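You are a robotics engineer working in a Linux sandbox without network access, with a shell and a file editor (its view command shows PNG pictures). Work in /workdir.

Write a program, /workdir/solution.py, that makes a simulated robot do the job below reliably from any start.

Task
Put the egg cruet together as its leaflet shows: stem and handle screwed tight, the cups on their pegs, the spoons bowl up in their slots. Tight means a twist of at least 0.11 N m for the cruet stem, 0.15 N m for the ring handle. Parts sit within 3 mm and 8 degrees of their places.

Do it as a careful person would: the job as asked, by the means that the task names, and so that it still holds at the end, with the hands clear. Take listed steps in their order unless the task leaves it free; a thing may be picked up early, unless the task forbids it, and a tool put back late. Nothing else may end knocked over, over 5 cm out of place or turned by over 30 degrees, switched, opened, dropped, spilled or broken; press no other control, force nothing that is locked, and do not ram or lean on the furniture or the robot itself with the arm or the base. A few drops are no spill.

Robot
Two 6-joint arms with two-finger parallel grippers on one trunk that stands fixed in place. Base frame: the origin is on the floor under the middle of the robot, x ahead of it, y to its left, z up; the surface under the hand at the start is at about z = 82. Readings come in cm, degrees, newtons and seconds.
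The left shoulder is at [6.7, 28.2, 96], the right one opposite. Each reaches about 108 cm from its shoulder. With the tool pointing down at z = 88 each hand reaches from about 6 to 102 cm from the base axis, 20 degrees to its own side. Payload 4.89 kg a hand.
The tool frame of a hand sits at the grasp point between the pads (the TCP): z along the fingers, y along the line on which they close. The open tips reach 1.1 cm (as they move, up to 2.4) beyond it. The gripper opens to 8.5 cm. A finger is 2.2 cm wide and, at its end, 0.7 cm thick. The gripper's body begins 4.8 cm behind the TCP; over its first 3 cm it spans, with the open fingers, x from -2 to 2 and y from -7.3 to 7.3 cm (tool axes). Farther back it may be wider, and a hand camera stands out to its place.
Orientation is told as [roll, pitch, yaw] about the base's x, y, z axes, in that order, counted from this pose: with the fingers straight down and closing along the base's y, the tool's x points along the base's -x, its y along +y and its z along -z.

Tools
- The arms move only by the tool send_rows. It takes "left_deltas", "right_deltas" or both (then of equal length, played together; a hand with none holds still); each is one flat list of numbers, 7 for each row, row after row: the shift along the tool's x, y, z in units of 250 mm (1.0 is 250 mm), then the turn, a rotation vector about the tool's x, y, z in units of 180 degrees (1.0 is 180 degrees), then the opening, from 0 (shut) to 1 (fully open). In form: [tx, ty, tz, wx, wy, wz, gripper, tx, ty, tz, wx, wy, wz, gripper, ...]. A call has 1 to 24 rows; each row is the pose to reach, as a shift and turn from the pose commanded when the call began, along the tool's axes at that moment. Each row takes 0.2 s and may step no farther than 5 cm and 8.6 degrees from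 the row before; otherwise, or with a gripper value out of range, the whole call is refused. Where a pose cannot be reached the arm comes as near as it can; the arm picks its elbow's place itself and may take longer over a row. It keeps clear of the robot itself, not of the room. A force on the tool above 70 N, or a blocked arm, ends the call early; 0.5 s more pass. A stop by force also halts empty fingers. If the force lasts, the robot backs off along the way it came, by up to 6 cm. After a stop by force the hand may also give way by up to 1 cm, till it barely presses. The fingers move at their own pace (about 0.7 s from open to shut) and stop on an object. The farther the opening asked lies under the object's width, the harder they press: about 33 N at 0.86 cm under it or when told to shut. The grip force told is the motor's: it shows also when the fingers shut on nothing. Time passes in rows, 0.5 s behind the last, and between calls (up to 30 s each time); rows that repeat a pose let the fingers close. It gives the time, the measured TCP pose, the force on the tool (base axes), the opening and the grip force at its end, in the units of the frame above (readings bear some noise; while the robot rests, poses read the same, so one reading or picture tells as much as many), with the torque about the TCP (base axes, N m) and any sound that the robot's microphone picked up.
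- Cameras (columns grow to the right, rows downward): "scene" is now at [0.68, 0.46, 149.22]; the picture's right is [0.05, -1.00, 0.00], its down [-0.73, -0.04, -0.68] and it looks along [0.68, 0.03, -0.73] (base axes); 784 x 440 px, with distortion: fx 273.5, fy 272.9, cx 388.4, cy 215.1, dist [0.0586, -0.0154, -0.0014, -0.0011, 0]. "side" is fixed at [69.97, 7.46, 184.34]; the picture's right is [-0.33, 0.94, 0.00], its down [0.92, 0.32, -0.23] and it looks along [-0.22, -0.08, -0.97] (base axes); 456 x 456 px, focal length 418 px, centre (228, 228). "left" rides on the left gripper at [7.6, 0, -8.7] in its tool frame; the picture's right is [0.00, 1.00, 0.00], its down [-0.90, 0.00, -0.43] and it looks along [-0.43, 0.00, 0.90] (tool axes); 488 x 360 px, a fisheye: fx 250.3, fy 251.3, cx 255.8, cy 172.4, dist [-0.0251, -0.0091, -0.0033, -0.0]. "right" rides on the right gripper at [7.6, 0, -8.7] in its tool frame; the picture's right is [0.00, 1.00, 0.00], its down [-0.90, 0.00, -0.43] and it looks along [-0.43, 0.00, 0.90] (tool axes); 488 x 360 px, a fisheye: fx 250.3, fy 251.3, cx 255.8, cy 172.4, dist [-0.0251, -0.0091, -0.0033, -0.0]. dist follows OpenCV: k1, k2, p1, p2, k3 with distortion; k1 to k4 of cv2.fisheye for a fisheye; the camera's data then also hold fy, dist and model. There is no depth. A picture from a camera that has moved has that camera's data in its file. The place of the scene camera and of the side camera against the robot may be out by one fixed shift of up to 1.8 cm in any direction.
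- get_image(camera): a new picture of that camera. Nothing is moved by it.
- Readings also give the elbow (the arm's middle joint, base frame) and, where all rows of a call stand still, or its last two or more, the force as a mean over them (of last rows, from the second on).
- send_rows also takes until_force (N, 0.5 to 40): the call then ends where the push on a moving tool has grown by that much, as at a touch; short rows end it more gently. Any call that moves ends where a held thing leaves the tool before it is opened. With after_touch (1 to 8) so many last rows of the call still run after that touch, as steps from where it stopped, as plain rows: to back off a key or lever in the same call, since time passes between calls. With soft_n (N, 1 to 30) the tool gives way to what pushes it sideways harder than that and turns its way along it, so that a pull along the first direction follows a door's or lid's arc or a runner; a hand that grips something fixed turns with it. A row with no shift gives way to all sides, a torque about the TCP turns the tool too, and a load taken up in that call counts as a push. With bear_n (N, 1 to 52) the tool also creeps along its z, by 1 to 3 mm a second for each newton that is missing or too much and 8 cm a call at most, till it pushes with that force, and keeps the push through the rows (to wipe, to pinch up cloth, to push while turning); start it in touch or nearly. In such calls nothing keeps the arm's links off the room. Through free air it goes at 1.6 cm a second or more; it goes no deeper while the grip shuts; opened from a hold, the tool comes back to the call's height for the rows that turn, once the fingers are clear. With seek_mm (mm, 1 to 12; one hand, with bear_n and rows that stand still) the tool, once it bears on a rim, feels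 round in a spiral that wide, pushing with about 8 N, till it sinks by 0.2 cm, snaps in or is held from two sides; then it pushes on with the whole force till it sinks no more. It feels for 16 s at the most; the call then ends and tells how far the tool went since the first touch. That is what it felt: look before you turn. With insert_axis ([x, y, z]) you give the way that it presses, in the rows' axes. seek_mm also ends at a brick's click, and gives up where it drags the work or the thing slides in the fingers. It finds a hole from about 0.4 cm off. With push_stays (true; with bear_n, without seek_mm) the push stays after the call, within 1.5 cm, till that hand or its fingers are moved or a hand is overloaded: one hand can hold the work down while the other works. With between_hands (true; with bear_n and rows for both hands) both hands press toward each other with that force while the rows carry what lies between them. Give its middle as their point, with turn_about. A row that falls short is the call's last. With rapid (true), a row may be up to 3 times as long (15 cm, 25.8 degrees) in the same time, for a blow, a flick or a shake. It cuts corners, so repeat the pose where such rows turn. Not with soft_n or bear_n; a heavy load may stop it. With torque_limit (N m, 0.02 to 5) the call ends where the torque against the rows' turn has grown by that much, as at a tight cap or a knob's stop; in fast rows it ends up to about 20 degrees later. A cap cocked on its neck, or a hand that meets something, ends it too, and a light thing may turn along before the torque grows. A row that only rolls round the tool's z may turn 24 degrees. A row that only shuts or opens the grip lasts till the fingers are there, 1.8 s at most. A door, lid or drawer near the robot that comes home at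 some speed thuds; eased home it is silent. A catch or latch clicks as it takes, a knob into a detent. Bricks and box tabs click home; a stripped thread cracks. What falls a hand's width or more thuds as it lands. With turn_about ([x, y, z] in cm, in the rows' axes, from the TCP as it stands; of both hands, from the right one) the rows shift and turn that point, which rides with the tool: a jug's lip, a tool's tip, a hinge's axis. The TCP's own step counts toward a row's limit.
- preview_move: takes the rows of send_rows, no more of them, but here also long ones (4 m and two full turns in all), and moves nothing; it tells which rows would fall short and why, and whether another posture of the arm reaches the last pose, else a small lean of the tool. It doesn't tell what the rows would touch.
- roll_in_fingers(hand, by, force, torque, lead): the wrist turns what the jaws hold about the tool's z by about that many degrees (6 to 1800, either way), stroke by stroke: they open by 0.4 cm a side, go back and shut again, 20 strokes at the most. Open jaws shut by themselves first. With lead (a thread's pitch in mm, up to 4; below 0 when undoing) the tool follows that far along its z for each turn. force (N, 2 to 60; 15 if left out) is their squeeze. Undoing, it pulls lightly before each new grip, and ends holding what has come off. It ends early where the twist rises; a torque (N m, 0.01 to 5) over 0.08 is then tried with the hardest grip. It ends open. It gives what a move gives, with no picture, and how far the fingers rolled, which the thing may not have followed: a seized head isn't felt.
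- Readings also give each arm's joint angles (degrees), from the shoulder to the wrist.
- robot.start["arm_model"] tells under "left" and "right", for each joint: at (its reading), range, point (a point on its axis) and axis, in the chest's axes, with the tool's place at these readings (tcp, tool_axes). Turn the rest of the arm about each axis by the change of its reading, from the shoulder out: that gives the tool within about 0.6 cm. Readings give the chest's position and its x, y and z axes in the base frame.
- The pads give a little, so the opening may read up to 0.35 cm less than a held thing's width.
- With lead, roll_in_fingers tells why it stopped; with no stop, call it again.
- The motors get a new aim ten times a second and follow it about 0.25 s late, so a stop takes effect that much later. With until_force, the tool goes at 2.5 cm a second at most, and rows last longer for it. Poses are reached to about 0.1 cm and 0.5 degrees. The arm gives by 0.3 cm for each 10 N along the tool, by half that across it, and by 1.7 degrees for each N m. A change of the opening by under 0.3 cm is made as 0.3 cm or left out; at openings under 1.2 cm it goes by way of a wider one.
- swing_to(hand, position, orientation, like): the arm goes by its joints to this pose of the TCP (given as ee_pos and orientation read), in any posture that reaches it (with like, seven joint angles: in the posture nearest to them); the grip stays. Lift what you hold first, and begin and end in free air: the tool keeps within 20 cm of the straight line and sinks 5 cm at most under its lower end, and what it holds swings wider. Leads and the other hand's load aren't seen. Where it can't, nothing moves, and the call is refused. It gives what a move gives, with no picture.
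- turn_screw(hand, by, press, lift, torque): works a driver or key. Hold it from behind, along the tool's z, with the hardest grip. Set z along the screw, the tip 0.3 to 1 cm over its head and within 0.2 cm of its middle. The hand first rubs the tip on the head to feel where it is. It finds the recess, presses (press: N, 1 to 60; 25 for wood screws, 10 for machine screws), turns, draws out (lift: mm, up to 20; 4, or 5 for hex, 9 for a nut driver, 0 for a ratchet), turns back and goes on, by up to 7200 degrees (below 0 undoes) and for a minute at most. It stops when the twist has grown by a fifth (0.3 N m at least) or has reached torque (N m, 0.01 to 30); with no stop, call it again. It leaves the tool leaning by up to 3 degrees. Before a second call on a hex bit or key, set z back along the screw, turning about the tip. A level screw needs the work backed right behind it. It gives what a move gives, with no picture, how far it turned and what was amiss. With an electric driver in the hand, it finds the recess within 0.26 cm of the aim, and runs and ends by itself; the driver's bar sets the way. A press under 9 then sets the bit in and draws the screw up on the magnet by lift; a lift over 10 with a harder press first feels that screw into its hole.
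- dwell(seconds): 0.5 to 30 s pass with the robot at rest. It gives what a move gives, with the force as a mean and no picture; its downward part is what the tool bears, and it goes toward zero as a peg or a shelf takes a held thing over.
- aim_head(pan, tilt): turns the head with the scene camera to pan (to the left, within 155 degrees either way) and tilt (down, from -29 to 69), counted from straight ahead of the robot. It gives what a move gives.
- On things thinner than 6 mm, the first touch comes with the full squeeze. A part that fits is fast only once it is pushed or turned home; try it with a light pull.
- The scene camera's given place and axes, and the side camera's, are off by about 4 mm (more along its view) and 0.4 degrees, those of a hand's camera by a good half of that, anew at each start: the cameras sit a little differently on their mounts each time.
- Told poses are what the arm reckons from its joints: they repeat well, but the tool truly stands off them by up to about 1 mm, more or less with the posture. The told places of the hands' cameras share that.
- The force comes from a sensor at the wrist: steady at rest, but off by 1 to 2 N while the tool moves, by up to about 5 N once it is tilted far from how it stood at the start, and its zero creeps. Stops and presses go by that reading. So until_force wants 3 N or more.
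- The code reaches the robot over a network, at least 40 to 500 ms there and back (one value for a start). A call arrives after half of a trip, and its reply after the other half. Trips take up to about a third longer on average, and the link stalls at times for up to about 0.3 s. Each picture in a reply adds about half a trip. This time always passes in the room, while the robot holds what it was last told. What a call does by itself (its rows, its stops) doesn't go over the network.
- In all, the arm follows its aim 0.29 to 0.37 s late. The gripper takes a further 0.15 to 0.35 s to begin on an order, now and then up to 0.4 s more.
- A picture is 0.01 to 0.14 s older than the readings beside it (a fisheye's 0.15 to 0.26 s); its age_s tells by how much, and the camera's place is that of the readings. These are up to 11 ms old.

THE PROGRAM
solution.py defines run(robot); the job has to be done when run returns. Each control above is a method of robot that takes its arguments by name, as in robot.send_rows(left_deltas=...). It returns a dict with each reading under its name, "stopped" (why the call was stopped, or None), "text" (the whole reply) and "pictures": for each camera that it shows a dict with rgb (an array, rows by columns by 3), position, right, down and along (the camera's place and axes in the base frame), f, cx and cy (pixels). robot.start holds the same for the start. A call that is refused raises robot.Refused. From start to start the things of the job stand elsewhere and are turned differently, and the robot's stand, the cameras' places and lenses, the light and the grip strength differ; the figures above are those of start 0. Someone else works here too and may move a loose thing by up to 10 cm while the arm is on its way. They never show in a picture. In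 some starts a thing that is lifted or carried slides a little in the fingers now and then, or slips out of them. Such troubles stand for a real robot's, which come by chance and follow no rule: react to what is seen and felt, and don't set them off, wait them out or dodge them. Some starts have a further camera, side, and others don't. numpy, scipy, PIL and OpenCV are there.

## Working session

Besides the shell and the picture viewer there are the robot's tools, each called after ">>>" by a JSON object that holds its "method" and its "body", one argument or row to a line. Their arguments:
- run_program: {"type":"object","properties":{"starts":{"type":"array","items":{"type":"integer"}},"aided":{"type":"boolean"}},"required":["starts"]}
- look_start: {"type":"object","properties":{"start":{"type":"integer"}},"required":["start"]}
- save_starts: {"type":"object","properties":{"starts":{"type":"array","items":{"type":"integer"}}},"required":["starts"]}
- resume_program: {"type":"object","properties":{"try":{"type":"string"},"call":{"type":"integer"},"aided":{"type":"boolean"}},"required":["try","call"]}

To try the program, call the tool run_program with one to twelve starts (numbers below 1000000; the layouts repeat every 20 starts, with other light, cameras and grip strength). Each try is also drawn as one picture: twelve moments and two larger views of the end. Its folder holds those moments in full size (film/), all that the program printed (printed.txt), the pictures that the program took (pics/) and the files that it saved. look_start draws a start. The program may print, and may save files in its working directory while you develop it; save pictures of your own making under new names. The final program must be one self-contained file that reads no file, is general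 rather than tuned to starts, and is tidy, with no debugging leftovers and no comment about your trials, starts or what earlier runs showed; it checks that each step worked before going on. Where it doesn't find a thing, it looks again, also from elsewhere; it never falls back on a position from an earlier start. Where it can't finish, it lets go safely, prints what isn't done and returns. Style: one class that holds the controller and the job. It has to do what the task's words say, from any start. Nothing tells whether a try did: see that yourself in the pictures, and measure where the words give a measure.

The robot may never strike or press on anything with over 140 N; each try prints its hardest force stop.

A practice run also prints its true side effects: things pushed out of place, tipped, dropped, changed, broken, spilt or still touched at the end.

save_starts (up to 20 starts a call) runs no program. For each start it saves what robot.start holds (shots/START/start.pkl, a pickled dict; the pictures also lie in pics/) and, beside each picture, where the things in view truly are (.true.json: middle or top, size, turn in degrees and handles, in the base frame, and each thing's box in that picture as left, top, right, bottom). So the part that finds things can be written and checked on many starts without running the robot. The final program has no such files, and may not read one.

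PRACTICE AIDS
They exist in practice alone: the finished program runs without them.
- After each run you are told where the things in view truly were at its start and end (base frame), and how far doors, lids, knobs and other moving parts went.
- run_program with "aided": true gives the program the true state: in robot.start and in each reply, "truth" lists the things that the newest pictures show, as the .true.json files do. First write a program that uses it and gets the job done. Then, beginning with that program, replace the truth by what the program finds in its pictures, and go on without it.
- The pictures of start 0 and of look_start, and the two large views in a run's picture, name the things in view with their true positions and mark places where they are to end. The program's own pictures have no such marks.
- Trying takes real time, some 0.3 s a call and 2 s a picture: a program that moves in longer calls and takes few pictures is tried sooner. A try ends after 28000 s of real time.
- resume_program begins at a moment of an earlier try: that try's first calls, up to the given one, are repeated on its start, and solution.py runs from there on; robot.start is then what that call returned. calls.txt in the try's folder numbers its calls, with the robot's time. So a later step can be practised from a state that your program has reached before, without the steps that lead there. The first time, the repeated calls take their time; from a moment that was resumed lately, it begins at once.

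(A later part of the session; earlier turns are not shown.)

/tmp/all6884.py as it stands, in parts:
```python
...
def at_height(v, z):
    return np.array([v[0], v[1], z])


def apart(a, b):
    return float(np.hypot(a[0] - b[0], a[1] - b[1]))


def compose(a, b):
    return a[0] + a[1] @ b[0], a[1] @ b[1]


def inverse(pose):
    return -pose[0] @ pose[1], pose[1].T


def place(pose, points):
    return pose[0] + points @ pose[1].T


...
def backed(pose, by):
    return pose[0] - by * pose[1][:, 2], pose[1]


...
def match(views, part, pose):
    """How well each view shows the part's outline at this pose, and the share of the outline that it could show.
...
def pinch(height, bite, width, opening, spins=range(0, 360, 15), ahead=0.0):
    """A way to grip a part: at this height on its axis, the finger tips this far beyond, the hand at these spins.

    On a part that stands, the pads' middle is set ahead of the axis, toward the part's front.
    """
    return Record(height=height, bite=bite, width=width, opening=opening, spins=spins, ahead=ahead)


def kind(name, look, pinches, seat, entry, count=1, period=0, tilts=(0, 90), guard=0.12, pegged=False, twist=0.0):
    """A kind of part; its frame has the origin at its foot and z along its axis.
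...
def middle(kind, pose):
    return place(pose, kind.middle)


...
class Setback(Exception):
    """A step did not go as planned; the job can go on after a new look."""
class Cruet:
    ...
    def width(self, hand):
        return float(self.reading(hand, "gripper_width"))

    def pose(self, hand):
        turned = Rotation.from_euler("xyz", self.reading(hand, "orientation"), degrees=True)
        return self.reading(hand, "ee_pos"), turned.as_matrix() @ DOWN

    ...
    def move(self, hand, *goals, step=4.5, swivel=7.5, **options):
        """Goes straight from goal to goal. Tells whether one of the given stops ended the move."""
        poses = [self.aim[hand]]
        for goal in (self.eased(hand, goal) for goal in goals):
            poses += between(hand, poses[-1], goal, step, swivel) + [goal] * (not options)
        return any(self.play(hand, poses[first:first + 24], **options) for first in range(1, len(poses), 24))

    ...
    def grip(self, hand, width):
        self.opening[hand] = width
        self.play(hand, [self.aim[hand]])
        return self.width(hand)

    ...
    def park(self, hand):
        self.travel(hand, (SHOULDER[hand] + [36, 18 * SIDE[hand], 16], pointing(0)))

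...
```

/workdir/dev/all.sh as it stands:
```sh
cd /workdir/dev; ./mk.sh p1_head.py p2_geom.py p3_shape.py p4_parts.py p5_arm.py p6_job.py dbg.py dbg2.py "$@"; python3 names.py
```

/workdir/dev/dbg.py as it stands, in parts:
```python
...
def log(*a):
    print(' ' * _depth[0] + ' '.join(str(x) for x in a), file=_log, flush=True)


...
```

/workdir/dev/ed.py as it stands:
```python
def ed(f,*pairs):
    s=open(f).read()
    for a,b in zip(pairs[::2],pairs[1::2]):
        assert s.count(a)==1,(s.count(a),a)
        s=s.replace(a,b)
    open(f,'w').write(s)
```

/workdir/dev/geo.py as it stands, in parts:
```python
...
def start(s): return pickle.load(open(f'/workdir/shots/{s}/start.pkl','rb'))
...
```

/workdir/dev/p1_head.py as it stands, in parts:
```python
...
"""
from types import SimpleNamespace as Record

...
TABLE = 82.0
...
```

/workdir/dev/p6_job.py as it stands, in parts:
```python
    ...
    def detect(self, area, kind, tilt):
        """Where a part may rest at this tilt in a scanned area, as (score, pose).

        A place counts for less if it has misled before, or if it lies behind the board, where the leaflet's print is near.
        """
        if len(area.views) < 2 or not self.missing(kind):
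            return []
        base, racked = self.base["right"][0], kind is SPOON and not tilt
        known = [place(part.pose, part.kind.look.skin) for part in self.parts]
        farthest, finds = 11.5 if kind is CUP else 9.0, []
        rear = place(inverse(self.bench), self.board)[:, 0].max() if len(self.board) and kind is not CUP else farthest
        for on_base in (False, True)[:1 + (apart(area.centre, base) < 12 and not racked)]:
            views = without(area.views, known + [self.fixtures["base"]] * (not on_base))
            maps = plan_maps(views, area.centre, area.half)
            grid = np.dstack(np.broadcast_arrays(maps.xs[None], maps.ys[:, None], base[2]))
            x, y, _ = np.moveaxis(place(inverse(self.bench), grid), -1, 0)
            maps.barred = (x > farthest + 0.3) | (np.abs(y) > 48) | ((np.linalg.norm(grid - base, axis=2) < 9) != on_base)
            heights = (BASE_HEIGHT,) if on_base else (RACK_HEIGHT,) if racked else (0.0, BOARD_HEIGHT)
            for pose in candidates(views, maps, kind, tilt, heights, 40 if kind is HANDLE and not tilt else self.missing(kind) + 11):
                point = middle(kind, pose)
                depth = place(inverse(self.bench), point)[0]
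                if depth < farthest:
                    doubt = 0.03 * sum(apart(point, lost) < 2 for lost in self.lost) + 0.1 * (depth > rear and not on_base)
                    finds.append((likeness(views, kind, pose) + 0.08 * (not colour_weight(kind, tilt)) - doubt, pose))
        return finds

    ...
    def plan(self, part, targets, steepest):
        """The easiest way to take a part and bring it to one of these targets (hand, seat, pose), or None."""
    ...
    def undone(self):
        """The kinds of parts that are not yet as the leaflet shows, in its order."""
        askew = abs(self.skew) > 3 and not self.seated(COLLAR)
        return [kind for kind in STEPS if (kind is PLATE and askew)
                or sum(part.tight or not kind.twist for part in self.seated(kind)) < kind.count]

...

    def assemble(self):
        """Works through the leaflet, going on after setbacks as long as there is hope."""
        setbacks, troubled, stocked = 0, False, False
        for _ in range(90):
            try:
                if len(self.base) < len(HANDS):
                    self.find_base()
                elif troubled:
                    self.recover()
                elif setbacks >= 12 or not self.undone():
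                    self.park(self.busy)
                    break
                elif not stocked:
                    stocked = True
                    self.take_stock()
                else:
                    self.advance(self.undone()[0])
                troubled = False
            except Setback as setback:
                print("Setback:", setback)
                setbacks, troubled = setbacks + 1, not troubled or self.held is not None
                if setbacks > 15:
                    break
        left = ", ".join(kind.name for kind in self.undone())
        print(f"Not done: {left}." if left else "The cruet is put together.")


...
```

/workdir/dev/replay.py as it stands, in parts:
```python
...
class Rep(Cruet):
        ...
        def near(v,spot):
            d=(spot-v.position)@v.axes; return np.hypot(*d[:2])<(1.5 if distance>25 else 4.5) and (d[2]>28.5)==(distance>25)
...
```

```bash
cd /workdir/dev; cat > /tmp/e.py <<'E'
import sys; sys.path.insert(0,'/workdir/dev')
from ed import ed
ed('p6_job.py','''        A place counts for less if it has misled before, or if it lies behind the board, where the leaflet's print is near.
''','''        An unusual tilt counts for less, and so does a place that has misled before or lies behind the board, by the leaflet.
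''','''                    doubt = 0.03 * sum(apart(point, lost) < 2 for lost in self.lost) + 0.1 * (depth > rear and not on_base)
''','''                    doubt = (0.05 * (tilt not in kind.tilts[:2]) + 0.03 * sum(apart(point, lost) < 2 for lost in self.lost)
                             + 0.1 * (depth > rear and not on_base))
''','''    def assemble(self):
''','''    def let_go(self):
        """Lowers what the hand still holds till it rests on something, and leaves it there."""
        hand, (point, axes) = self.busy, self.aim[self.busy]
        self.move(hand, (at_height(point, TABLE + 2.5), axes), step=0.5, until_force=4)
        self.grip(hand, self.held.grasp.pinch.opening)
        self.held = None
        self.move(hand, backed(self.aim[hand], 6.0), step=1.0, until_force=10)

    def assemble(self):
''','''                elif setbacks >= 12 or not self.undone():
                    self.park(self.busy)
                    break
''','''                elif setbacks >= 12 or not self.undone():
                    break
''','''        left = ", ".join''','''        with suppress(Setback):
            if self.held:
                self.let_go()
            if self.busy:
                self.park(self.busy)
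        left = ", ".join''')
ed('p1_head.py','from types import','from contextlib import suppress\nfrom types import')
E
python3 /tmp/e.py; cat all.sh mk.sh; cat > inject.py <<'E'


# ---------------------------------------------------------------- DEV ONLY: drops on purpose
def _wrap4():
    global CAP
    CAP = 2000
    play, carry, steer = Cruet.play, Cruet.carry, Cruet.steer
    S = Record(due=None, rows=None, n={})
    def carry2(self, plan):
        if S.due is None:
            S.rng = np.random.default_rng(int(self.robot.start['pictures']['scene']['rgb'].sum()))
            other = S.rng.choice(['stem', 'cup', 'cup', 'plate', 'collar', 'handle'])
            S.due = {'spoon': int(S.rng.integers(1, 7)), other: int(S.rng.integers(1, 7)) if other == 'cup' else 1}
            print('due', S.due)
        name = plan.part.kind.name; S.rows = None
        if plan.seat is not None:
            S.n[name] = S.n.get(name, 0) + 1
            if S.due.get(name) == S.n[name]: S.rows = S.rng.uniform(0, 1) ** 1.3
        return carry(self, plan)
    def play2(self, hand, poses, **o):
        if S.rows is not None and self.held and not o and apart(poses[-1][0], self.aim[hand][0]) > 4:
            k = int(S.rows * (len(poses) - 1)); S.rows = None
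            if k: play(self, hand, poses[:k])
            p = middle(self.held.part.kind, compose(self.pose(hand), inverse(self.held.hold)))
            log('. DROP', self.held.part.kind.name, p); print('DROP', self.held.part.kind.name, np.round(place(inverse(self.bench), p)), 't=%.0f' % self.state['t'])
            self.opening[hand] = self.width(hand) + 0.8; play(self, hand, [self.aim[hand]] * 3)
            self.opening[hand] = 0.0; play(self, hand, [self.aim[hand]])
            raise Setback('left the tool')
        return play(self, hand, poses, **o)
    Cruet.play, Cruet.carry = play2, carry2


_wrap4()
E
```

```text
cd /workdir/dev; ./mk.sh p1_head.py p2_geom.py p3_shape.py p4_parts.py p5_arm.py p6_job.py dbg.py dbg2.py "$@"; python3 names.py
#!/bin/bash
# mk.sh files... : concatenate into solution.py
cd /workdir/dev; cat "$@" | grep -v '^from geo' > ../solution.py
```

```bash
cd /workdir/dev; bash all.sh inject.py
```

```text
(no output)
```

>>> {"method": "run_program", "body": {
  "starts": [117,122,129,110,112,120,115,102,109,97],
  "aided": true
}}

```text
start 117: the program ran to its end; ended at 2001 s after 901 calls; force stops 0; side effects: none; picture: runs/024_start117/film.png
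truly, at the start (base frame, cm): plated egg cup middle [75.4, -22.0, 85.6], turned -84.0 degrees; plated egg cup middle [76.2, -29.6, 85.6], turned -84.0 degrees; plated egg cup middle [72.3, -44.4, 84.6], turned -104.0 degrees; plated egg cup middle [69.4, -22.7, 85.6], turned -84.0 degrees; plated egg cup middle [68.4, -30.6, 85.6], turned -167.0 degrees; plated egg cup middle [71.0, -37.8, 85.6], turned -84.0 degrees; slotted spoon plate middle [59.6, 11.7, 83.7], turned -83.0 degrees; gilt collar middle [60.3, 26.8, 83.6], turned -61.0 degrees; egg spoon middle [66.0, 30.9, 88.6], turned -83.0 degrees; egg spoon middle [66.6, 26.9, 88.6], turned -83.0 degrees; egg spoon middle [67.1, 22.9, 88.6], turned -83.0 degrees; egg spoon middle [67.6, 19.0, 88.6], turned -83.0 degrees; egg spoon middle [68.1, 15.0, 88.6], turned -83.0 degrees; egg spoon middle [68.6, 11.0, 88.6], turned -83.0 degrees; cruet stem middle [56.5, 30.6, 88.6], turned -83.0 degrees; ring handle middle [57.8, 20.2, 85.8], turned -83.0 degrees
truly, at the end (base frame, cm): plated egg cup middle [63.4, -9.5, 86.0], turned -63.0 degrees; plated egg cup middle [62.7, -2.7, 86.0], turned -123.0 degrees; plated egg cup middle [74.5, -1.5, 86.0], turned -83.0 degrees; plated egg cup middle [69.6, -12.3, 86.0], turned -150.0 degrees; plated egg cup middle [68.2, 1.2, 86.0], turned -92.0 degrees; plated egg cup middle [75.1, -8.3, 86.0], turned -52.0 degrees; slotted spoon plate middle [69.0, -5.5, 92.9], turned -144.0 degrees; gilt collar middle [69.0, -5.5, 94.4], turned -78.0 degrees; egg spoon middle [86.0, 22.6, 83.0], turned 114.0 degrees; egg spoon middle [72.8, -5.2, 91.0], turned 95.0 degrees; egg spoon middle [70.5, -2.1, 91.0], turned 155.0 degrees; egg spoon middle [66.8, -2.4, 91.0], turned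 -145.0 degrees; egg spoon middle [67.4, -9.1, 91.0], turned -25.0 degrees; egg spoon middle [65.1, -5.9, 91.0], turned -85.0 degrees; cruet stem middle [68.9, -5.5, 90.4], turned -106.0 degrees; ring handle middle [68.9, -5.5, 98.0], turned -87.0 degrees
due {'spoon': 6, np.str_('collar'): 1}
DROP collar [-5. 33.  8.] t=474
Setback: left the tool
DROP spoon [ 3. 27. 23.] t=845
Setback: left the tool
Setback: the fingers missed the spoon
Setback: no way to take the spoon
CAP ['spoon'] 5
t=2000

start 122: the program ran to its end; ended at 2002 s after 857 calls; force stops 0; side effects: none; picture: runs/024_start122/film.png
truly, at the start (base frame, cm): plated egg cup middle [73.7, -29.7, 85.6], turned -86.0 degrees; plated egg cup middle [74.3, -37.3, 85.6], turned -86.0 degrees; plated egg cup middle [68.4, -52.2, 84.6], turned -164.0 degrees; plated egg cup middle [67.8, -30.2, 85.6], turned -86.0 degrees; plated egg cup middle [67.5, -38.1, 85.6], turned 87.0 degrees; plated egg cup middle [62.5, -47.6, 83.9], turned -56.0 degrees; slotted spoon plate middle [61.7, 3.5, 83.7], turned 177.0 degrees; gilt collar middle [59.8, 18.9, 83.6], turned 143.0 degrees; egg spoon middle [66.5, 23.7, 88.6], turned -82.0 degrees; egg spoon middle [67.1, 19.7, 88.6], turned -82.0 degrees; egg spoon middle [67.6, 15.8, 88.6], turned -82.0 degrees; egg spoon middle [68.1, 11.8, 88.6], turned -82.0 degrees; egg spoon middle [68.7, 7.8, 88.6], turned -82.0 degrees; egg spoon middle [69.2, 3.9, 88.6], turned -82.0 degrees; cruet stem middle [57.0, 23.4, 88.6], turned -82.0 degrees; ring handle middle [58.4, 13.0, 85.8], turned -82.0 degrees
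truly, at the end (base frame, cm): plated egg cup middle [62.1, -17.0, 86.0], turned -72.0 degrees; plated egg cup middle [68.2, -20.1, 86.0], turned -127.0 degrees; plated egg cup middle [73.9, -16.3, 86.0], turned -143.0 degrees; plated egg cup middle [61.6, -10.3, 86.0], turned -81.0 degrees; plated egg cup middle [67.3, -6.5, 86.0], turned 151.0 degrees; plated egg cup middle [73.4, -9.5, 86.0], turned -59.0 degrees; slotted spoon plate middle [67.7, -13.2, 92.9], turned -146.0 degrees; gilt collar middle [67.7, -13.2, 94.4], turned 162.0 degrees; egg spoon middle [69.9, -16.4, 91.0], turned 34.0 degrees; egg spoon middle [69.4, -9.7, 91.0], turned 154.0 degrees; egg spoon middle [78.0, -14.6, 82.2], turned -5.0 degrees; egg spoon middle [65.6, -10.0, 91.0], turned -146.0 degrees; egg spoon middle [66.1, -16.7, 91.0], turned -26.0 degrees; egg spoon middle [63.9, -13.5, 91.0], turned -86.0 degrees; cruet stem middle [67.7, -13.2, 90.4], turned -109.0 degrees; ring handle middle [67.7, -13.2, 98.0], turned -86.0 degrees
due {'spoon': 4, np.str_('cup'): 1}
DROP cup [  5. -17.  10.] t=273
Setback: left the tool
DROP spoon [ 7.  1. 21.] t=768
Setback: left the tool
Setback: a spoon is not to be found
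CAP ['spoon'] 5
t=2002

start 129: the program ran to its end; ended at 930 s after 452 calls; force stops 0; side effects: none; picture: runs/024_start129/film.png
truly, at the start (base frame, cm): plated egg cup middle [71.3, -21.7, 85.6], turned -83.0 degrees; plated egg cup middle [72.2, -29.3, 85.6], turned -83.0 degrees; plated egg cup middle [60.5, -31.2, 83.9], turned 96.0 degrees; plated egg cup middle [65.4, -22.4, 85.6], turned -83.0 degrees; plated egg cup middle [70.0, -44.2, 84.6], turned -45.0 degrees; plated egg cup middle [71.4, -36.5, 85.6], turned -10.0 degrees; slotted spoon plate middle [56.7, 12.5, 83.7], turned -83.0 degrees; gilt collar middle [59.3, 24.5, 83.6], turned -70.0 degrees; egg spoon middle [63.3, 31.6, 88.6], turned -83.0 degrees; egg spoon middle [63.7, 27.6, 88.6], turned -83.0 degrees; egg spoon middle [64.2, 23.7, 88.6], turned -83.0 degrees; egg spoon middle [64.7, 19.7, 88.6], turned -83.0 degrees; egg spoon middle [65.1, 15.7, 88.6], turned -83.0 degrees; egg spoon middle [65.6, 11.8, 88.6], turned -83.0 degrees; cruet stem middle [53.7, 31.5, 88.6], turned -83.0 degrees; ring handle middle [54.9, 21.1, 85.8], turned -83.0 degrees
truly, at the end (base frame, cm): plated egg cup middle [59.1, -9.6, 86.0], turned -47.0 degrees; plated egg cup middle [58.3, -2.8, 86.0], turned -151.0 degrees; plated egg cup middle [70.1, -1.4, 86.0], turned 58.0 degrees; plated egg cup middle [65.4, -12.3, 86.0], turned -122.0 degrees; plated egg cup middle [70.9, -8.2, 86.0], turned -23.0 degrees; plated egg cup middle [63.8, 1.2, 86.0], turned 50.0 degrees; slotted spoon plate middle [64.6, -5.6, 92.9], turned -144.0 degrees; gilt collar middle [64.6, -5.5, 94.4], turned -64.0 degrees; egg spoon middle [68.5, -5.1, 91.0], turned 95.0 degrees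; egg spoon middle [67.0, -8.7, 91.0], turned 35.0 degrees; egg spoon middle [66.2, -2.0, 91.0], turned 156.0 degrees; egg spoon middle [62.4, -2.4, 91.0], turned -144.0 degrees; egg spoon middle [63.1, -9.1, 91.0], turned -24.0 degrees; egg spoon middle [60.9, -6.0, 91.0], turned -84.0 degrees; cruet stem middle [64.6, -5.5, 90.4], turned -106.0 degrees; ring handle middle [64.6, -5.5, 98.0], turned -86.0 degrees
due {'spoon': 5, np.str_('cup'): 2}
Setback: the cup is not where it was
DROP spoon [ 3. 33. 20.] t=819
Setback: left the tool
The cruet is put together.
t=930

start 110: the program ran to its end; ended at 2004 s after 850 calls; force stops 0; side effects: none; picture: runs/024_start110/film.png
truly, at the start (base frame, cm): plated egg cup middle [65.6, -36.3, 85.6], turned -91.0 degrees; plated egg cup middle [65.5, -42.6, 85.6], turned -6.0 degrees; plated egg cup middle [65.3, -51.5, 85.6], turned -91.0 degrees; plated egg cup middle [59.6, -36.2, 85.6], turned -91.0 degrees; plated egg cup middle [55.8, -57.9, 84.6], turned -106.0 degrees; plated egg cup middle [52.0, -44.3, 83.9], turned 81.0 degrees; slotted spoon plate middle [53.1, -0.6, 83.7], turned -94.0 degrees; gilt collar middle [59.5, 10.3, 83.6], turned -127.0 degrees; egg spoon middle [63.2, 16.9, 88.6], turned -94.0 degrees; egg spoon middle [62.9, 12.9, 88.6], turned -94.0 degrees; egg spoon middle [62.6, 8.9, 88.6], turned -94.0 degrees; egg spoon middle [62.4, 4.9, 88.6], turned -94.0 degrees; egg spoon middle [62.1, 1.0, 88.6], turned -94.0 degrees; egg spoon middle [61.8, -3.0, 88.6], turned -94.0 degrees; cruet stem middle [53.8, 18.6, 88.6], turned -94.0 degrees; ring handle middle [53.1, 8.1, 85.8], turned -94.0 degrees
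truly, at the end (base frame, cm): plated egg cup middle [60.9, -26.2, 86.0], turned -167.0 degrees; plated egg cup middle [55.3, -15.8, 86.0], turned -52.0 degrees; plated egg cup middle [61.3, -12.6, 86.0], turned -30.0 degrees; plated egg cup middle [55.1, -22.6, 86.0], turned -62.0 degrees; plated egg cup middle [66.8, -23.0, 86.0], turned -74.0 degrees; plated egg cup middle [67.1, -16.2, 86.0], turned 49.0 degrees; slotted spoon plate middle [61.1, -19.4, 92.9], turned -152.0 degrees; gilt collar middle [61.0, -19.4, 94.4], turned 153.0 degrees; egg spoon middle [63.2, -16.2, 91.0], turned 148.0 degrees; egg spoon middle [74.9, -1.4, 82.9], turned 124.0 degrees; egg spoon middle [62.9, -22.8, 91.0], turned 27.0 degrees; egg spoon middle [59.3, -16.1, 91.0], turned -153.0 degrees; egg spoon middle [59.0, -22.7, 91.0], turned -32.0 degrees; egg spoon middle [57.3, -19.3, 91.0], turned -92.0 degrees; cruet stem middle [61.0, -19.4, 90.4], turned -126.0 degrees; ring handle middle [61.0, -19.4, 98.0], turned -141.0 degrees
due {'spoon': 5, np.str_('collar'): 1}
DROP collar [-4. 30. 15.] t=515
Setback: left the tool
DROP spoon [ 2. 25. 18.] t=865
Setback: left the tool
Setback: no way to take the spoon
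CAP ['spoon'] 5
t=2004

start 112: the program ran to its end; ended at 2002 s after 650 calls; force stops 0; side effects: none; picture: runs/024_start112/film.png
truly, at the start (base frame, cm): plated egg cup middle [67.3, -19.9, 85.6], turned 101.0 degrees; plated egg cup middle [66.9, -41.3, 84.6], turned -92.0 degrees; plated egg cup middle [75.1, -33.7, 85.6], turned -81.0 degrees; plated egg cup middle [74.6, -24.9, 85.6], turned -168.0 degrees; plated egg cup middle [68.1, -27.1, 85.6], turned -81.0 degrees; plated egg cup middle [69.2, -34.6, 85.6], turned -81.0 degrees; slotted spoon plate middle [60.5, 15.3, 83.7], turned -85.0 degrees; gilt collar middle [62.9, 27.0, 83.6], turned -134.0 degrees; egg spoon middle [67.5, 34.3, 88.6], turned -85.0 degrees; egg spoon middle [67.9, 30.3, 88.6], turned -85.0 degrees; egg spoon middle [68.3, 26.3, 88.6], turned -85.0 degrees; egg spoon middle [68.6, 22.3, 88.6], turned -85.0 degrees; egg spoon middle [69.0, 18.3, 88.6], turned -85.0 degrees; egg spoon middle [69.4, 14.3, 88.6], turned -85.0 degrees; cruet stem middle [58.0, 34.4, 88.6], turned -85.0 degrees; ring handle middle [57.3, 25.4, 83.6], turned -50.0 degrees
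truly, at the end (base frame, cm): plated egg cup middle [61.7, -0.1, 86.0], turned 121.0 degrees; plated egg cup middle [74.1, -5.7, 86.0], turned -52.0 degrees; plated egg cup middle [67.3, 3.9, 86.0], turned -23.0 degrees; plated egg cup middle [62.4, -6.9, 86.0], turned -127.0 degrees; plated egg cup middle [68.6, -9.6, 86.0], turned -97.0 degrees; plated egg cup middle [77.1, -11.1, 83.9], turned 102.0 degrees; slotted spoon plate middle [60.5, 15.3, 83.7], turned -85.0 degrees; gilt collar middle [62.9, 27.0, 83.6], turned -134.0 degrees; egg spoon middle [67.5, 34.3, 88.6], turned -85.0 degrees; egg spoon middle [67.9, 30.3, 88.6], turned -85.0 degrees; egg spoon middle [68.3, 26.3, 88.6], turned -85.0 degrees; egg spoon middle [68.6, 22.3, 88.6], turned -85.0 degrees; egg spoon middle [69.0, 18.3, 88.6], turned -85.0 degrees; egg spoon middle [69.4, 14.3, 88.6], turned -85.0 degrees; cruet stem middle [67.9, -2.9, 90.4], turned -101.0 degrees; ring handle middle [57.3, 25.4, 83.6], turned -50.0 degrees
due {'spoon': 3, np.str_('cup'): 2}
DROP cup [  0. -15.  10.] t=361
Setback: left the tool
Setback: the cup is not where it was
Setback: stopped in row 8 (right hand): the held thing left the tool; the commanded pose is now the measured one
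Setback: the cup has left the fingers
Setback: no way to take the cup
Setback: no way to take the cup
Setback: no way to take the cup
Setback: no way to take the cup
CAP ['cup', 'plate', 'collar', 'handle', 'spoon'] 0
t=2001

start 120: the program ran to its end; ended at 2008 s after 775 calls; force stops 0; side effects: none; picture: runs/024_start120/film.png
truly, at the start (base frame, cm): plated egg cup middle [66.6, -19.1, 85.6], turned -89.0 degrees; plated egg cup middle [66.7, -26.7, 85.6], turned -89.0 degrees; plated egg cup middle [63.1, -40.5, 84.6], turned -68.0 degrees; plated egg cup middle [60.6, -19.2, 85.6], turned -89.0 degrees; plated egg cup middle [66.3, -32.7, 85.6], turned 174.0 degrees; plated egg cup middle [60.8, -34.4, 85.6], turned -89.0 degrees; slotted spoon plate middle [54.9, 15.3, 83.7], turned -84.0 degrees; gilt collar middle [57.8, 33.5, 83.6], turned 67.0 degrees; egg spoon middle [61.8, 34.3, 88.6], turned -84.0 degrees; egg spoon middle [62.2, 30.4, 88.6], turned -84.0 degrees; egg spoon middle [62.6, 26.4, 88.6], turned -84.0 degrees; egg spoon middle [63.0, 22.4, 88.6], turned -84.0 degrees; egg spoon middle [63.4, 18.4, 88.6], turned -84.0 degrees; egg spoon middle [63.8, 14.4, 88.6], turned -84.0 degrees; cruet stem middle [52.2, 34.4, 88.6], turned -84.0 degrees; ring handle middle [58.4, 24.6, 83.6], turned -85.0 degrees
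truly, at the end (base frame, cm): plated egg cup middle [55.5, 1.1, 86.0], turned -103.0 degrees; plated egg cup middle [61.5, -9.1, 86.0], turned -163.0 degrees; plated egg cup middle [67.3, 1.2, 86.0], turned -52.0 degrees; plated egg cup middle [55.6, -5.7, 86.0], turned -58.0 degrees; plated egg cup middle [67.4, -5.6, 86.0], turned 175.0 degrees; plated egg cup middle [61.5, 4.6, 86.0], turned -14.0 degrees; slotted spoon plate middle [61.5, -2.3, 92.9], turned -90.0 degrees; gilt collar middle [61.5, -2.2, 94.4], turned 78.0 degrees; egg spoon middle [63.5, -5.6, 91.0], turned 30.0 degrees; egg spoon middle [63.4, 1.1, 91.0], turned 150.0 degrees; egg spoon middle [57.6, -2.2, 91.0], turned -90.0 degrees; egg spoon middle [57.4, -0.5, 83.6], turned -48.0 degrees; egg spoon middle [59.7, 1.1, 91.0], turned -150.0 degrees; egg spoon middle [59.6, -5.6, 91.0], turned -30.0 degrees; cruet stem middle [61.5, -2.2, 90.4], turned -114.0 degrees; ring handle middle [61.5, -2.2, 98.0], turned -170.0 degrees
due {'spoon': 3, np.str_('collar'): 1}
DROP collar [-4. 36. 15.] t=578
Setback: left the tool
DROP spoon [-4.  0. 22.] t=909
Setback: left the tool
Setback: no way to take the spoon
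Setback: no way to take the spoon
Setback: the spoon is not where it was
CAP ['spoon'] 5
t=2008

start 115: the program ran to its end; ended at 1192 s after 548 calls; force stops 0; side effects: none; picture: runs/024_start115/film.png
truly, at the start (base frame, cm): plated egg cup middle [85.8, -23.8, 85.6], turned -88.0 degrees; plated egg cup middle [86.1, -31.4, 85.6], turned -88.0 degrees; plated egg cup middle [86.4, -39.0, 85.6], turned -88.0 degrees; plated egg cup middle [73.2, -25.5, 83.9], turned 75.0 degrees; plated egg cup middle [79.4, -45.6, 84.6], turned -1.0 degrees; plated egg cup middle [80.6, -37.8, 85.6], turned -82.0 degrees; slotted spoon plate middle [73.7, 11.5, 83.7], turned -88.0 degrees; gilt collar middle [76.7, 25.8, 83.6], turned -160.0 degrees; egg spoon middle [81.8, 30.0, 88.6], turned -88.0 degrees; egg spoon middle [81.9, 26.0, 88.6], turned -88.0 degrees; egg spoon middle [82.1, 22.0, 88.6], turned -88.0 degrees; egg spoon middle [82.3, 18.0, 88.6], turned -88.0 degrees; egg spoon middle [82.4, 14.0, 88.6], turned -88.0 degrees; egg spoon middle [82.6, 10.0, 88.6], turned -88.0 degrees; cruet stem middle [72.2, 30.6, 88.6], turned -88.0 degrees; ring handle middle [72.7, 20.1, 85.8], turned -88.0 degrees
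truly, at the end (base frame, cm): plated egg cup middle [74.5, -10.9, 86.0], turned -67.0 degrees; plated egg cup middle [74.2, -4.1, 86.0], turned -130.0 degrees; plated egg cup middle [79.9, -0.4, 86.0], turned -39.0 degrees; plated egg cup middle [86.0, -3.5, 86.0], turned -54.0 degrees; plated egg cup middle [86.4, -10.2, 86.0], turned 17.0 degrees; plated egg cup middle [80.7, -13.9, 86.0], turned -123.0 degrees; slotted spoon plate middle [80.3, -7.2, 92.9], turned -147.0 degrees; gilt collar middle [80.3, -7.1, 94.4], turned 173.0 degrees; egg spoon middle [76.5, -7.3, 91.0], turned -88.0 degrees; egg spoon middle [84.1, -7.0, 91.0], turned 92.0 degrees; egg spoon middle [82.0, -3.7, 91.0], turned 153.0 degrees; egg spoon middle [78.6, -10.5, 91.0], turned -28.0 degrees; egg spoon middle [78.3, -4.0, 91.0], turned -148.0 degrees; egg spoon middle [82.4, -10.3, 91.0], turned 35.0 degrees; cruet stem middle [80.2, -7.1, 90.4], turned -114.0 degrees; ring handle middle [80.2, -7.1, 98.0], turned -124.0 degrees
due {'spoon': 1, np.str_('cup'): 1}
DROP cup [-3. -7. 10.] t=270
Setback: left the tool
DROP spoon [ 3. 17. 18.] t=759
Setback: left the tool
Setback: the spoon is not where it was
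Setback: the spoon is not where it was
The cruet is put together.
t=1192

start 102: the program ran to its end; ended at 2008 s after 920 calls; force stops 0; side effects: none; picture: runs/024_start102/film.png
truly, at the start (base frame, cm): plated egg cup middle [73.7, -29.7, 85.6], turned -86.0 degrees; plated egg cup middle [74.3, -37.3, 85.6], turned -86.0 degrees; plated egg cup middle [68.4, -52.2, 84.6], turned -164.0 degrees; plated egg cup middle [67.8, -30.2, 85.6], turned -86.0 degrees; plated egg cup middle [67.5, -38.1, 85.6], turned 87.0 degrees; plated egg cup middle [62.5, -47.6, 83.9], turned -56.0 degrees; slotted spoon plate middle [61.7, 3.5, 83.7], turned 177.0 degrees; gilt collar middle [59.8, 18.9, 83.6], turned 143.0 degrees; egg spoon middle [66.5, 23.7, 88.6], turned -82.0 degrees; egg spoon middle [67.1, 19.7, 88.6], turned -82.0 degrees; egg spoon middle [67.6, 15.8, 88.6], turned -82.0 degrees; egg spoon middle [68.1, 11.8, 88.6], turned -82.0 degrees; egg spoon middle [68.7, 7.8, 88.6], turned -82.0 degrees; egg spoon middle [69.2, 3.9, 88.6], turned -82.0 degrees; cruet stem middle [57.0, 23.4, 88.6], turned -82.0 degrees; ring handle middle [58.4, 13.0, 85.8], turned -82.0 degrees
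truly, at the end (base frame, cm): plated egg cup middle [62.1, -17.1, 86.0], turned -81.0 degrees; plated egg cup middle [68.2, -20.1, 86.0], turned -127.0 degrees; plated egg cup middle [73.8, -16.2, 86.0], turned -143.0 degrees; plated egg cup middle [61.6, -10.3, 86.0], turned -157.0 degrees; plated egg cup middle [67.2, -6.5, 86.0], turned 151.0 degrees; plated egg cup middle [73.3, -9.4, 86.0], turned -75.0 degrees; slotted spoon plate middle [67.7, -13.2, 92.9], turned 154.0 degrees; gilt collar middle [67.7, -13.3, 94.4], turned 29.0 degrees; egg spoon middle [69.9, -16.4, 91.0], turned 34.0 degrees; egg spoon middle [69.4, -9.8, 91.0], turned 154.0 degrees; egg spoon middle [72.6, 1.6, 83.2], turned -170.0 degrees; egg spoon middle [65.5, -10.0, 91.0], turned -146.0 degrees; egg spoon middle [66.0, -16.7, 91.0], turned -26.0 degrees; egg spoon middle [63.9, -13.5, 91.0], turned -87.0 degrees; cruet stem middle [67.7, -13.3, 90.4], turned -108.0 degrees; ring handle middle [67.7, -13.3, 98.0], turned -134.0 degrees
due {'spoon': 4, np.str_('collar'): 1}
DROP collar [-6. 33.  4.] t=495
Setback: left the tool
DROP spoon [ 6.  5. 21.] t=787
Setback: left the tool
Setback: no way to take the spoon
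CAP ['spoon'] 5
t=2008

start 109: the program ran to its end; ended at 1084 s after 555 calls; force stops 0; side effects: none; picture: runs/024_start109/film.png
truly, at the start (base frame, cm): plated egg cup middle [71.3, -21.7, 85.6], turned -83.0 degrees; plated egg cup middle [72.2, -29.3, 85.6], turned -83.0 degrees; plated egg cup middle [60.5, -31.2, 83.9], turned 96.0 degrees; plated egg cup middle [65.4, -22.4, 85.6], turned -83.0 degrees; plated egg cup middle [70.0, -44.2, 84.6], turned -45.0 degrees; plated egg cup middle [71.4, -36.5, 85.6], turned -10.0 degrees; slotted spoon plate middle [56.7, 12.5, 83.7], turned -83.0 degrees; gilt collar middle [59.3, 24.5, 83.6], turned -70.0 degrees; egg spoon middle [63.3, 31.6, 88.6], turned -83.0 degrees; egg spoon middle [63.7, 27.6, 88.6], turned -83.0 degrees; egg spoon middle [64.2, 23.7, 88.6], turned -83.0 degrees; egg spoon middle [64.7, 19.7, 88.6], turned -83.0 degrees; egg spoon middle [65.1, 15.7, 88.6], turned -83.0 degrees; egg spoon middle [65.6, 11.8, 88.6], turned -83.0 degrees; cruet stem middle [53.7, 31.5, 88.6], turned -83.0 degrees; ring handle middle [54.9, 21.1, 85.8], turned -83.0 degrees
truly, at the end (base frame, cm): plated egg cup middle [59.2, -9.4, 86.0], turned -62.0 degrees; plated egg cup middle [58.5, -2.7, 86.0], turned -110.0 degrees; plated egg cup middle [70.2, -1.3, 86.0], turned 159.0 degrees; plated egg cup middle [65.5, -12.2, 86.0], turned -122.0 degrees; plated egg cup middle [70.9, -8.1, 86.0], turned -23.0 degrees; plated egg cup middle [63.9, 1.3, 86.0], turned 42.0 degrees; slotted spoon plate middle [64.7, -5.4, 92.9], turned -83.0 degrees; gilt collar middle [64.7, -5.4, 94.4], turned -64.0 degrees; egg spoon middle [66.9, -8.3, 91.0], turned 37.0 degrees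; egg spoon middle [68.5, -4.9, 91.0], turned 96.0 degrees; egg spoon middle [63.2, -8.8, 91.0], turned -24.0 degrees; egg spoon middle [66.3, -1.8, 91.0], turned 157.0 degrees; egg spoon middle [62.4, -2.3, 91.0], turned -142.0 degrees; egg spoon middle [60.8, -5.8, 91.0], turned -84.0 degrees; cruet stem middle [64.7, -5.4, 90.4], turned -116.0 degrees; ring handle middle [64.7, -5.4, 98.0], turned -86.0 degrees
due {'spoon': 2, np.str_('stem'): 1}
DROP stem [-7. 38. 17.] t=127
Setback: left the tool
Setback: stopped in row 3 (right hand): the held thing left the tool; the commanded pose is now the measured one
Setback: the cup has left the fingers
DROP spoon [ 3. 21. 16.] t=837
Setback: left the tool
The cruet is put together.
t=1084

start 97: the program ran to its end; ended at 2002 s after 877 calls; force stops 0; side effects: none; picture: runs/024_start97/film.png
truly, at the start (base frame, cm): plated egg cup middle [75.4, -22.0, 85.6], turned -84.0 degrees; plated egg cup middle [76.2, -29.6, 85.6], turned -84.0 degrees; plated egg cup middle [72.3, -44.4, 84.6], turned -104.0 degrees; plated egg cup middle [69.4, -22.7, 85.6], turned -84.0 degrees; plated egg cup middle [68.4, -30.6, 85.6], turned -167.0 degrees; plated egg cup middle [71.0, -37.8, 85.6], turned -84.0 degrees; slotted spoon plate middle [59.6, 11.7, 83.7], turned -83.0 degrees; gilt collar middle [60.3, 26.8, 83.6], turned -61.0 degrees; egg spoon middle [66.0, 30.9, 88.6], turned -83.0 degrees; egg spoon middle [66.6, 26.9, 88.6], turned -83.0 degrees; egg spoon middle [67.1, 22.9, 88.6], turned -83.0 degrees; egg spoon middle [67.6, 19.0, 88.6], turned -83.0 degrees; egg spoon middle [68.1, 15.0, 88.6], turned -83.0 degrees; egg spoon middle [68.6, 11.0, 88.6], turned -83.0 degrees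; cruet stem middle [56.5, 30.6, 88.6], turned -83.0 degrees; ring handle middle [57.8, 20.2, 85.8], turned -83.0 degrees
truly, at the end (base frame, cm): plated egg cup middle [63.6, -9.8, 86.0], turned -63.0 degrees; plated egg cup middle [62.8, -3.1, 86.0], turned -118.0 degrees; plated egg cup middle [74.5, -1.7, 86.0], turned -82.0 degrees; plated egg cup middle [69.8, -12.6, 86.0], turned -75.0 degrees; plated egg cup middle [68.3, 1.0, 86.0], turned -86.0 degrees; plated egg cup middle [75.2, -8.5, 86.0], turned -47.0 degrees; slotted spoon plate middle [69.0, -5.8, 92.9], turned -84.0 degrees; gilt collar middle [69.0, -5.7, 94.4], turned -24.0 degrees; egg spoon middle [74.5, 9.3, 82.2], turned 136.0 degrees; egg spoon middle [72.9, -5.3, 91.0], turned 96.0 degrees; egg spoon middle [70.5, -2.2, 91.0], turned 156.0 degrees; egg spoon middle [66.7, -2.7, 91.0], turned -144.0 degrees; egg spoon middle [67.4, -9.2, 91.0], turned -24.0 degrees; egg spoon middle [65.1, -6.2, 91.0], turned -84.0 degrees; cruet stem middle [69.0, -5.8, 90.4], turned -103.0 degrees; ring handle middle [69.0, -5.8, 98.0], turned -132.0 degrees
due {'spoon': 6, np.str_('handle'): 1}
Setback: stopped in row 5 (right hand): the held thing left the tool; the commanded pose is now the measured one
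DROP handle [-8. 27. 11.] t=529
Setback: left the tool
DROP spoon [ 5. 11. 23.] t=960
Setback: left the tool
CAP ['spoon'] 5
t=2002
```

```bash
cd /workdir/dev; cat > t67.py <<'E'
import glob,re,collections
import numpy as np
C=collections.Counter()
for d in sorted(glob.glob('/workdir/runs/02[124]_*')+glob.glob('/workdir/runs/01[79]_*')):
    kind=None; out=[]; cnt=0; L=open(d+'/log.txt').read().split('\n'); done=set(); ks=[]
    for i,l in enumerate(L):
        m=re.match(r'\s*> carry t=(\d+) \{hand=\w+ part=(\w+)@<\[([^\]]*)\] z\[([^\]]*)\]',l)
        if m: kind=m[2]; cnt+=1; t=m[1]; up=float(m[4].split()[2])>.9; ks.append(kind)
        m=re.match(r'\s*\. TRUE hold0 (\w+) true-model \[([^\]]*)\]',l)
        if m and cnt not in done and up:
            e=np.array(m[2].split(),float)
            if e[2]<-0.5: out.append('#%d t%s %s slid %.1f'%(cnt,t,kind,-e[2])); done.add(cnt)
        if re.match(r'\s*!! fetch .*(thing left the tool|left the fingers)',l): out.append('#%d t%s %s OUT%s'%(cnt,t,kind,'' if up else '(lying)'))
    if out: print(d[-12:],cnt,'spoons',ks.count('spoon'),' | '.join(out))
E
python3 t67.py; ./L 024_112 420 900 '> (carry|rake|hunt|recover|make_room|forget|inspect)|TRUE (confirm|lost|hold)|found|!! fetch' 150 | head -50
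```

```text
. TRUE hold0 cup true-model [0.17 -0.15 0.03] tilt 0/0 yaw -91.0/-10
> inspect t=441
> carry t=452 {hand=right part=cup@<[75.06 -33.71 83.] x[1. 0 0.]>
. TRUE confirm cup true-model [0.08 0.1 0.05] tilt 0/0 yaw -81.0/0
. TRUE hold0 cup true-model [0.08 0.05 0.1] tilt 0/0 yaw -31.0/50
> inspect t=493
> carry t=508 {hand=right part=cup@<[69.1 -34.56 83.02] x[1. 0 0.]>
> forget t=517 cup@<[69.1 -34.56 83.02] x[1. 0 0.]>
. TRUE lost cup true-model [-2.2 -6.74 -1.02] tilt 0/0 yaw -92.0/0
!! fetch Setback the cup is not where it was
> recover t=517
> hunt t=521 cup
. found 0.82 off 0.21 cup@<[68.12 -25.7 83.04] x[1. 0 0.]>
> carry t=531 {hand=right part=cup@<[68.12 -25.7 83.04] x[1. 0 0.]>
. TRUE confirm cup true-model [0.09 -0.04 0.05] tilt 0/0 yaw -82.0/0
!! fetch Setback stopped in row 8 (right hand): the held thing left the tool; the commanded pose is now the measured one
> recover t=548
. TRUE hold0 cup true-model [14.45 -3.29 -1.09] tilt 0/0 yaw 121.0/30
> recover t=553
> forget t=553 cup@<[47.24 3.18 84.49] x[0.87 0.5 -0.01]>
> hunt t=558 cup
. found 0.58 off 0.48 cup@<[74.8 -10.57 82.97] z[0.96 -0.22 0.19] x[0.23 0.97 -0.]>
> carry t=879 {hand=right part=cup@<[66.85 -41.4 81.85] x[1. 0 0.]>
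. TRUE confirm cup true-model [0.1 -0.02 0.] tilt 0/0 yaw -92.0/0Traceback (most recent call last):
  File "/workdir/dev/t67.py", line 10, in <module>
    if m and cnt not in done and up:
                                 ^^
NameError: name 'up' is not defined. Did you mean: 'np'?
```

```bash
cd /workdir/dev; sed -i 's/kind=None; out=\[\]/kind=None; up=True; t=0; out=[]/' t67.py; python3 t67.py;  ./L 024_112 540 560 '.' 200 | head -40;  ./L 024_112 558 900 '> survey|next|found' 120 | head -50
```

```text
019_start101 29 spoons 16 #21 t1132 spoon OUT(lying)
019_start104 19 spoons 6 #1 t92 stem slid 2.0 | #10 t512 handle OUT(lying)
019_start108 22 spoons 6 #11 t499 handle OUT(lying)
019_start111 30 spoons 17 #22 t1149 spoon slid 0.6
021_start107 22 spoons 9 #10 t489 collar OUT
021_start112 19 spoons 6 #10 t568 handle OUT(lying)
021_start113 20 spoons 7 #8 t434 cup slid 0.8 | #10 t499 collar OUT
021_start120 8 spoons 0 #2 t254 cup slid 2.3 | #3 t284 cup slid 2.1
022_start125 16 spoons 0 #4 t301 cup slid 1.0
022_start128 18 spoons 6 #2 t283 cup slid 0.8
022_start131 20 spoons 6 #11 t510 plate OUT
022_start136 21 spoons 6 #4 t350 cup OUT | #9 t551 plate OUT | #11 t644 collar OUT
024_start109 20 spoons 7 #5 t329 cup slid 2.5 | #8 t412 cup OUT(lying)
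024_start112 9 spoons 0 #1 t135 stem slid 3.6 | #8 t531 cup OUT | #8 t531 cup slid 1.1
/024_start97 19 spoons 6 #3 t238 cup OUT | #8 t425 cup slid 0.6 | #13 t642 handle slid 0.5
. t=542.0 r n=10 {until_force: 5} [68.2 -25.78 87.48] [-0.2 -0.3 0.0] F [0.1 -0.2 0.5] Tz 0.03 w 5.6
. t=544.2 r n=1 [68.2 -25.78 87.51] [-0.2 -0.4 0.0] F [0.0 -0.2 2.9] Tz 0.03 w 4.12
. t=545.8 r n=3 [68.2 -25.79 90.02] [-0.2 -0.4 0.0] F [-0.3 -0.3 -0.7] Tz -0.01 w 4.12
> lower t=546 {hand=right part=cup@<[68.21 -25.76 82.95] x[1. 0 0.]>
. t=548.5 r n=11 [73.98 -5.87 98.46] [-0.5 -0.5 5.3] F [0.1 -0.7 0.0] Tz 0.03 w 2.33 STOP8 held
. TEXT heard: thud
!! lower Setback stopped in row 8 (right hand): the held thing left the tool; the commanded pose is now the measured one
!! carry Setback stopped in row 8 (right hand): the held thing left the tool; the commanded pose is now the measured one
!! fetch Setback stopped in row 8 (right hand): the held thing left the tool; the commanded pose is now the measured one
> recover t=548
> set_aside t=548 {hand=right part=cup@<[68.21 -25.76 82.95] x[1. 0 0.]> grasp={pinch={height=4.00 ahead=0.00} spin=0 lean=0 slant=0.00 cost=0.00} seat=0 target=<[74.08 -5.7 83.4] x[1. 0.1 0.]> cost=2
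> lower t=548 {hand=right part=cup@<[68.21 -25.76 82.95] x[1. 0 0.]>
. t=552.8 r n=14 [47.25 3.19 89.05] [-0.2 -0.1 30.1] F [0.5 -0.5 0.4] Tz 0.04 w 0.0
. view 65 right
. TRUE hold0 cup true-model [14.45 -3.29 -1.09] tilt 0/0 yaw 121.0/30
!! lower Setback the cup has left the fingers
!! set_aside Setback the cup has left the fingers
!! recover Setback the cup has left the fingers
> recover t=553
> forget t=553 cup@<[47.24 3.18 84.49] x[0.87 0.5 -0.01]>
. t=555.3 r n=1 [47.26 3.19 89.08] [-0.2 -0.2 30.1] F [0.6 -0.5 0.3] Tz 0.04 w 1.48
. t=558.3 r n=5 {until_force: 10} [47.26 3.18 94.02] [-0.2 -0.2 30.1] F [0.3 -0.4 -0.5] Tz 0.02 w 1.48
> fetch t=558 cup
> hunt t=558 cup
> survey t=558 [[47.25 3.19 84.]] 27 [cup] 0.47
> survey t=558 [[47.25 3.19 84.]] 27 [cup] 0.47
. next cup 0.26 off 6.71 <[55.71 -7.3 83.14] x[1. 0 0.]>
. next cup 0.34 off 13.51 <[56.97 15.21 83.27] z[0.12 -0.98 0.14] x[0.99 0.12 0.]>
. next cup 0.34 off 13.51 <[56.97 15.21 83.27] z[0.12 -0.98 0.14] x[0.99 0.12 0.]>
> survey t=594 [[69.1 -34.56 84.]] 27 [cup] 0.47
. next cup 0.30 off 5.29 <[79.83 -35.77 81.85] x[1. 0 0.]>
> survey t=616 [[71.88 -22.6 85.],[73.41 -38.52 85.]] 27 [cup] 0.47
. next cup 0.27 off 6.27 <[80.45 -30.43 83.14] x[1. 0 0.]>
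. next cup 0.38 off 1.62 <[74.8 -9.83 83.25] z[0.94 0.13 0.31] x[-0.14 0.99 0.]>
. next cup 0.38 off 1.62 <[74.8 -9.83 83.25] z[0.94 0.13 0.31] x[-0.14 0.99 0.]>
> survey t=675 [[70.34 -6.67 85.]] 27 [cup] 0.47
. next cup 0.31 off 2.32 <[60.97 -5.08 83.52] x[1. 0 0.]>
. next cup 0.36 off 2.75 <[79.09 -15.7 84.45] z[-0.29 0.93 0.22] x[-0.95 -0.3 0.]>
. next cup 0.36 off 2.75 <[79.09 -15.7 84.45] z[-0.29 0.93 0.22] x[-0.95 -0.3 0.]>
> survey t=723 [[68.04 17.22 85.],[66.51 33.15 85.]] 27 [cup] 0.47
. next cup 0.32 off 39.92 <[56.05 42.2 83.14] x[1. 0 0.]>
. next cup 0.39 off 41.15 <[54.1 43.15 83.85] z[0.98 0.17 0.12] x[-0.17 0.98 -0.]>
. next cup 0.36 off 27.97 <[73.11 33.83 84.63] z[-0.07 -0.98 0.21] x[1. -0.07 -0.]>
. next cup 0.39 off 41.15 <[54.1 43.15 83.85] z[0.98 0.17 0.12] x[-0.17 0.98 -0.]>
> survey t=807 [[69.58 1.29 85.]] 27 [cup] 0.47
. next cup 0.41 off 11.50 <[58.35 11.12 83.11] x[1. 0 0.]>
. next cup 0.38 off 13.41 <[57.12 15.19 83.48] z[0.12 -0.99 -0.01] x[0.99 0.12 -0.]>
. found 0.58 off 0.48 cup@<[74.8 -10.57 82.97] z[0.96 -0.22 0.19] x[0.23 0.97 -0.]>
. next cup 0.38 off 13.41 <[57.12 15.19 83.48] z[0.12 -0.99 -0.01] x[0.99 0.12 -0.]>
```

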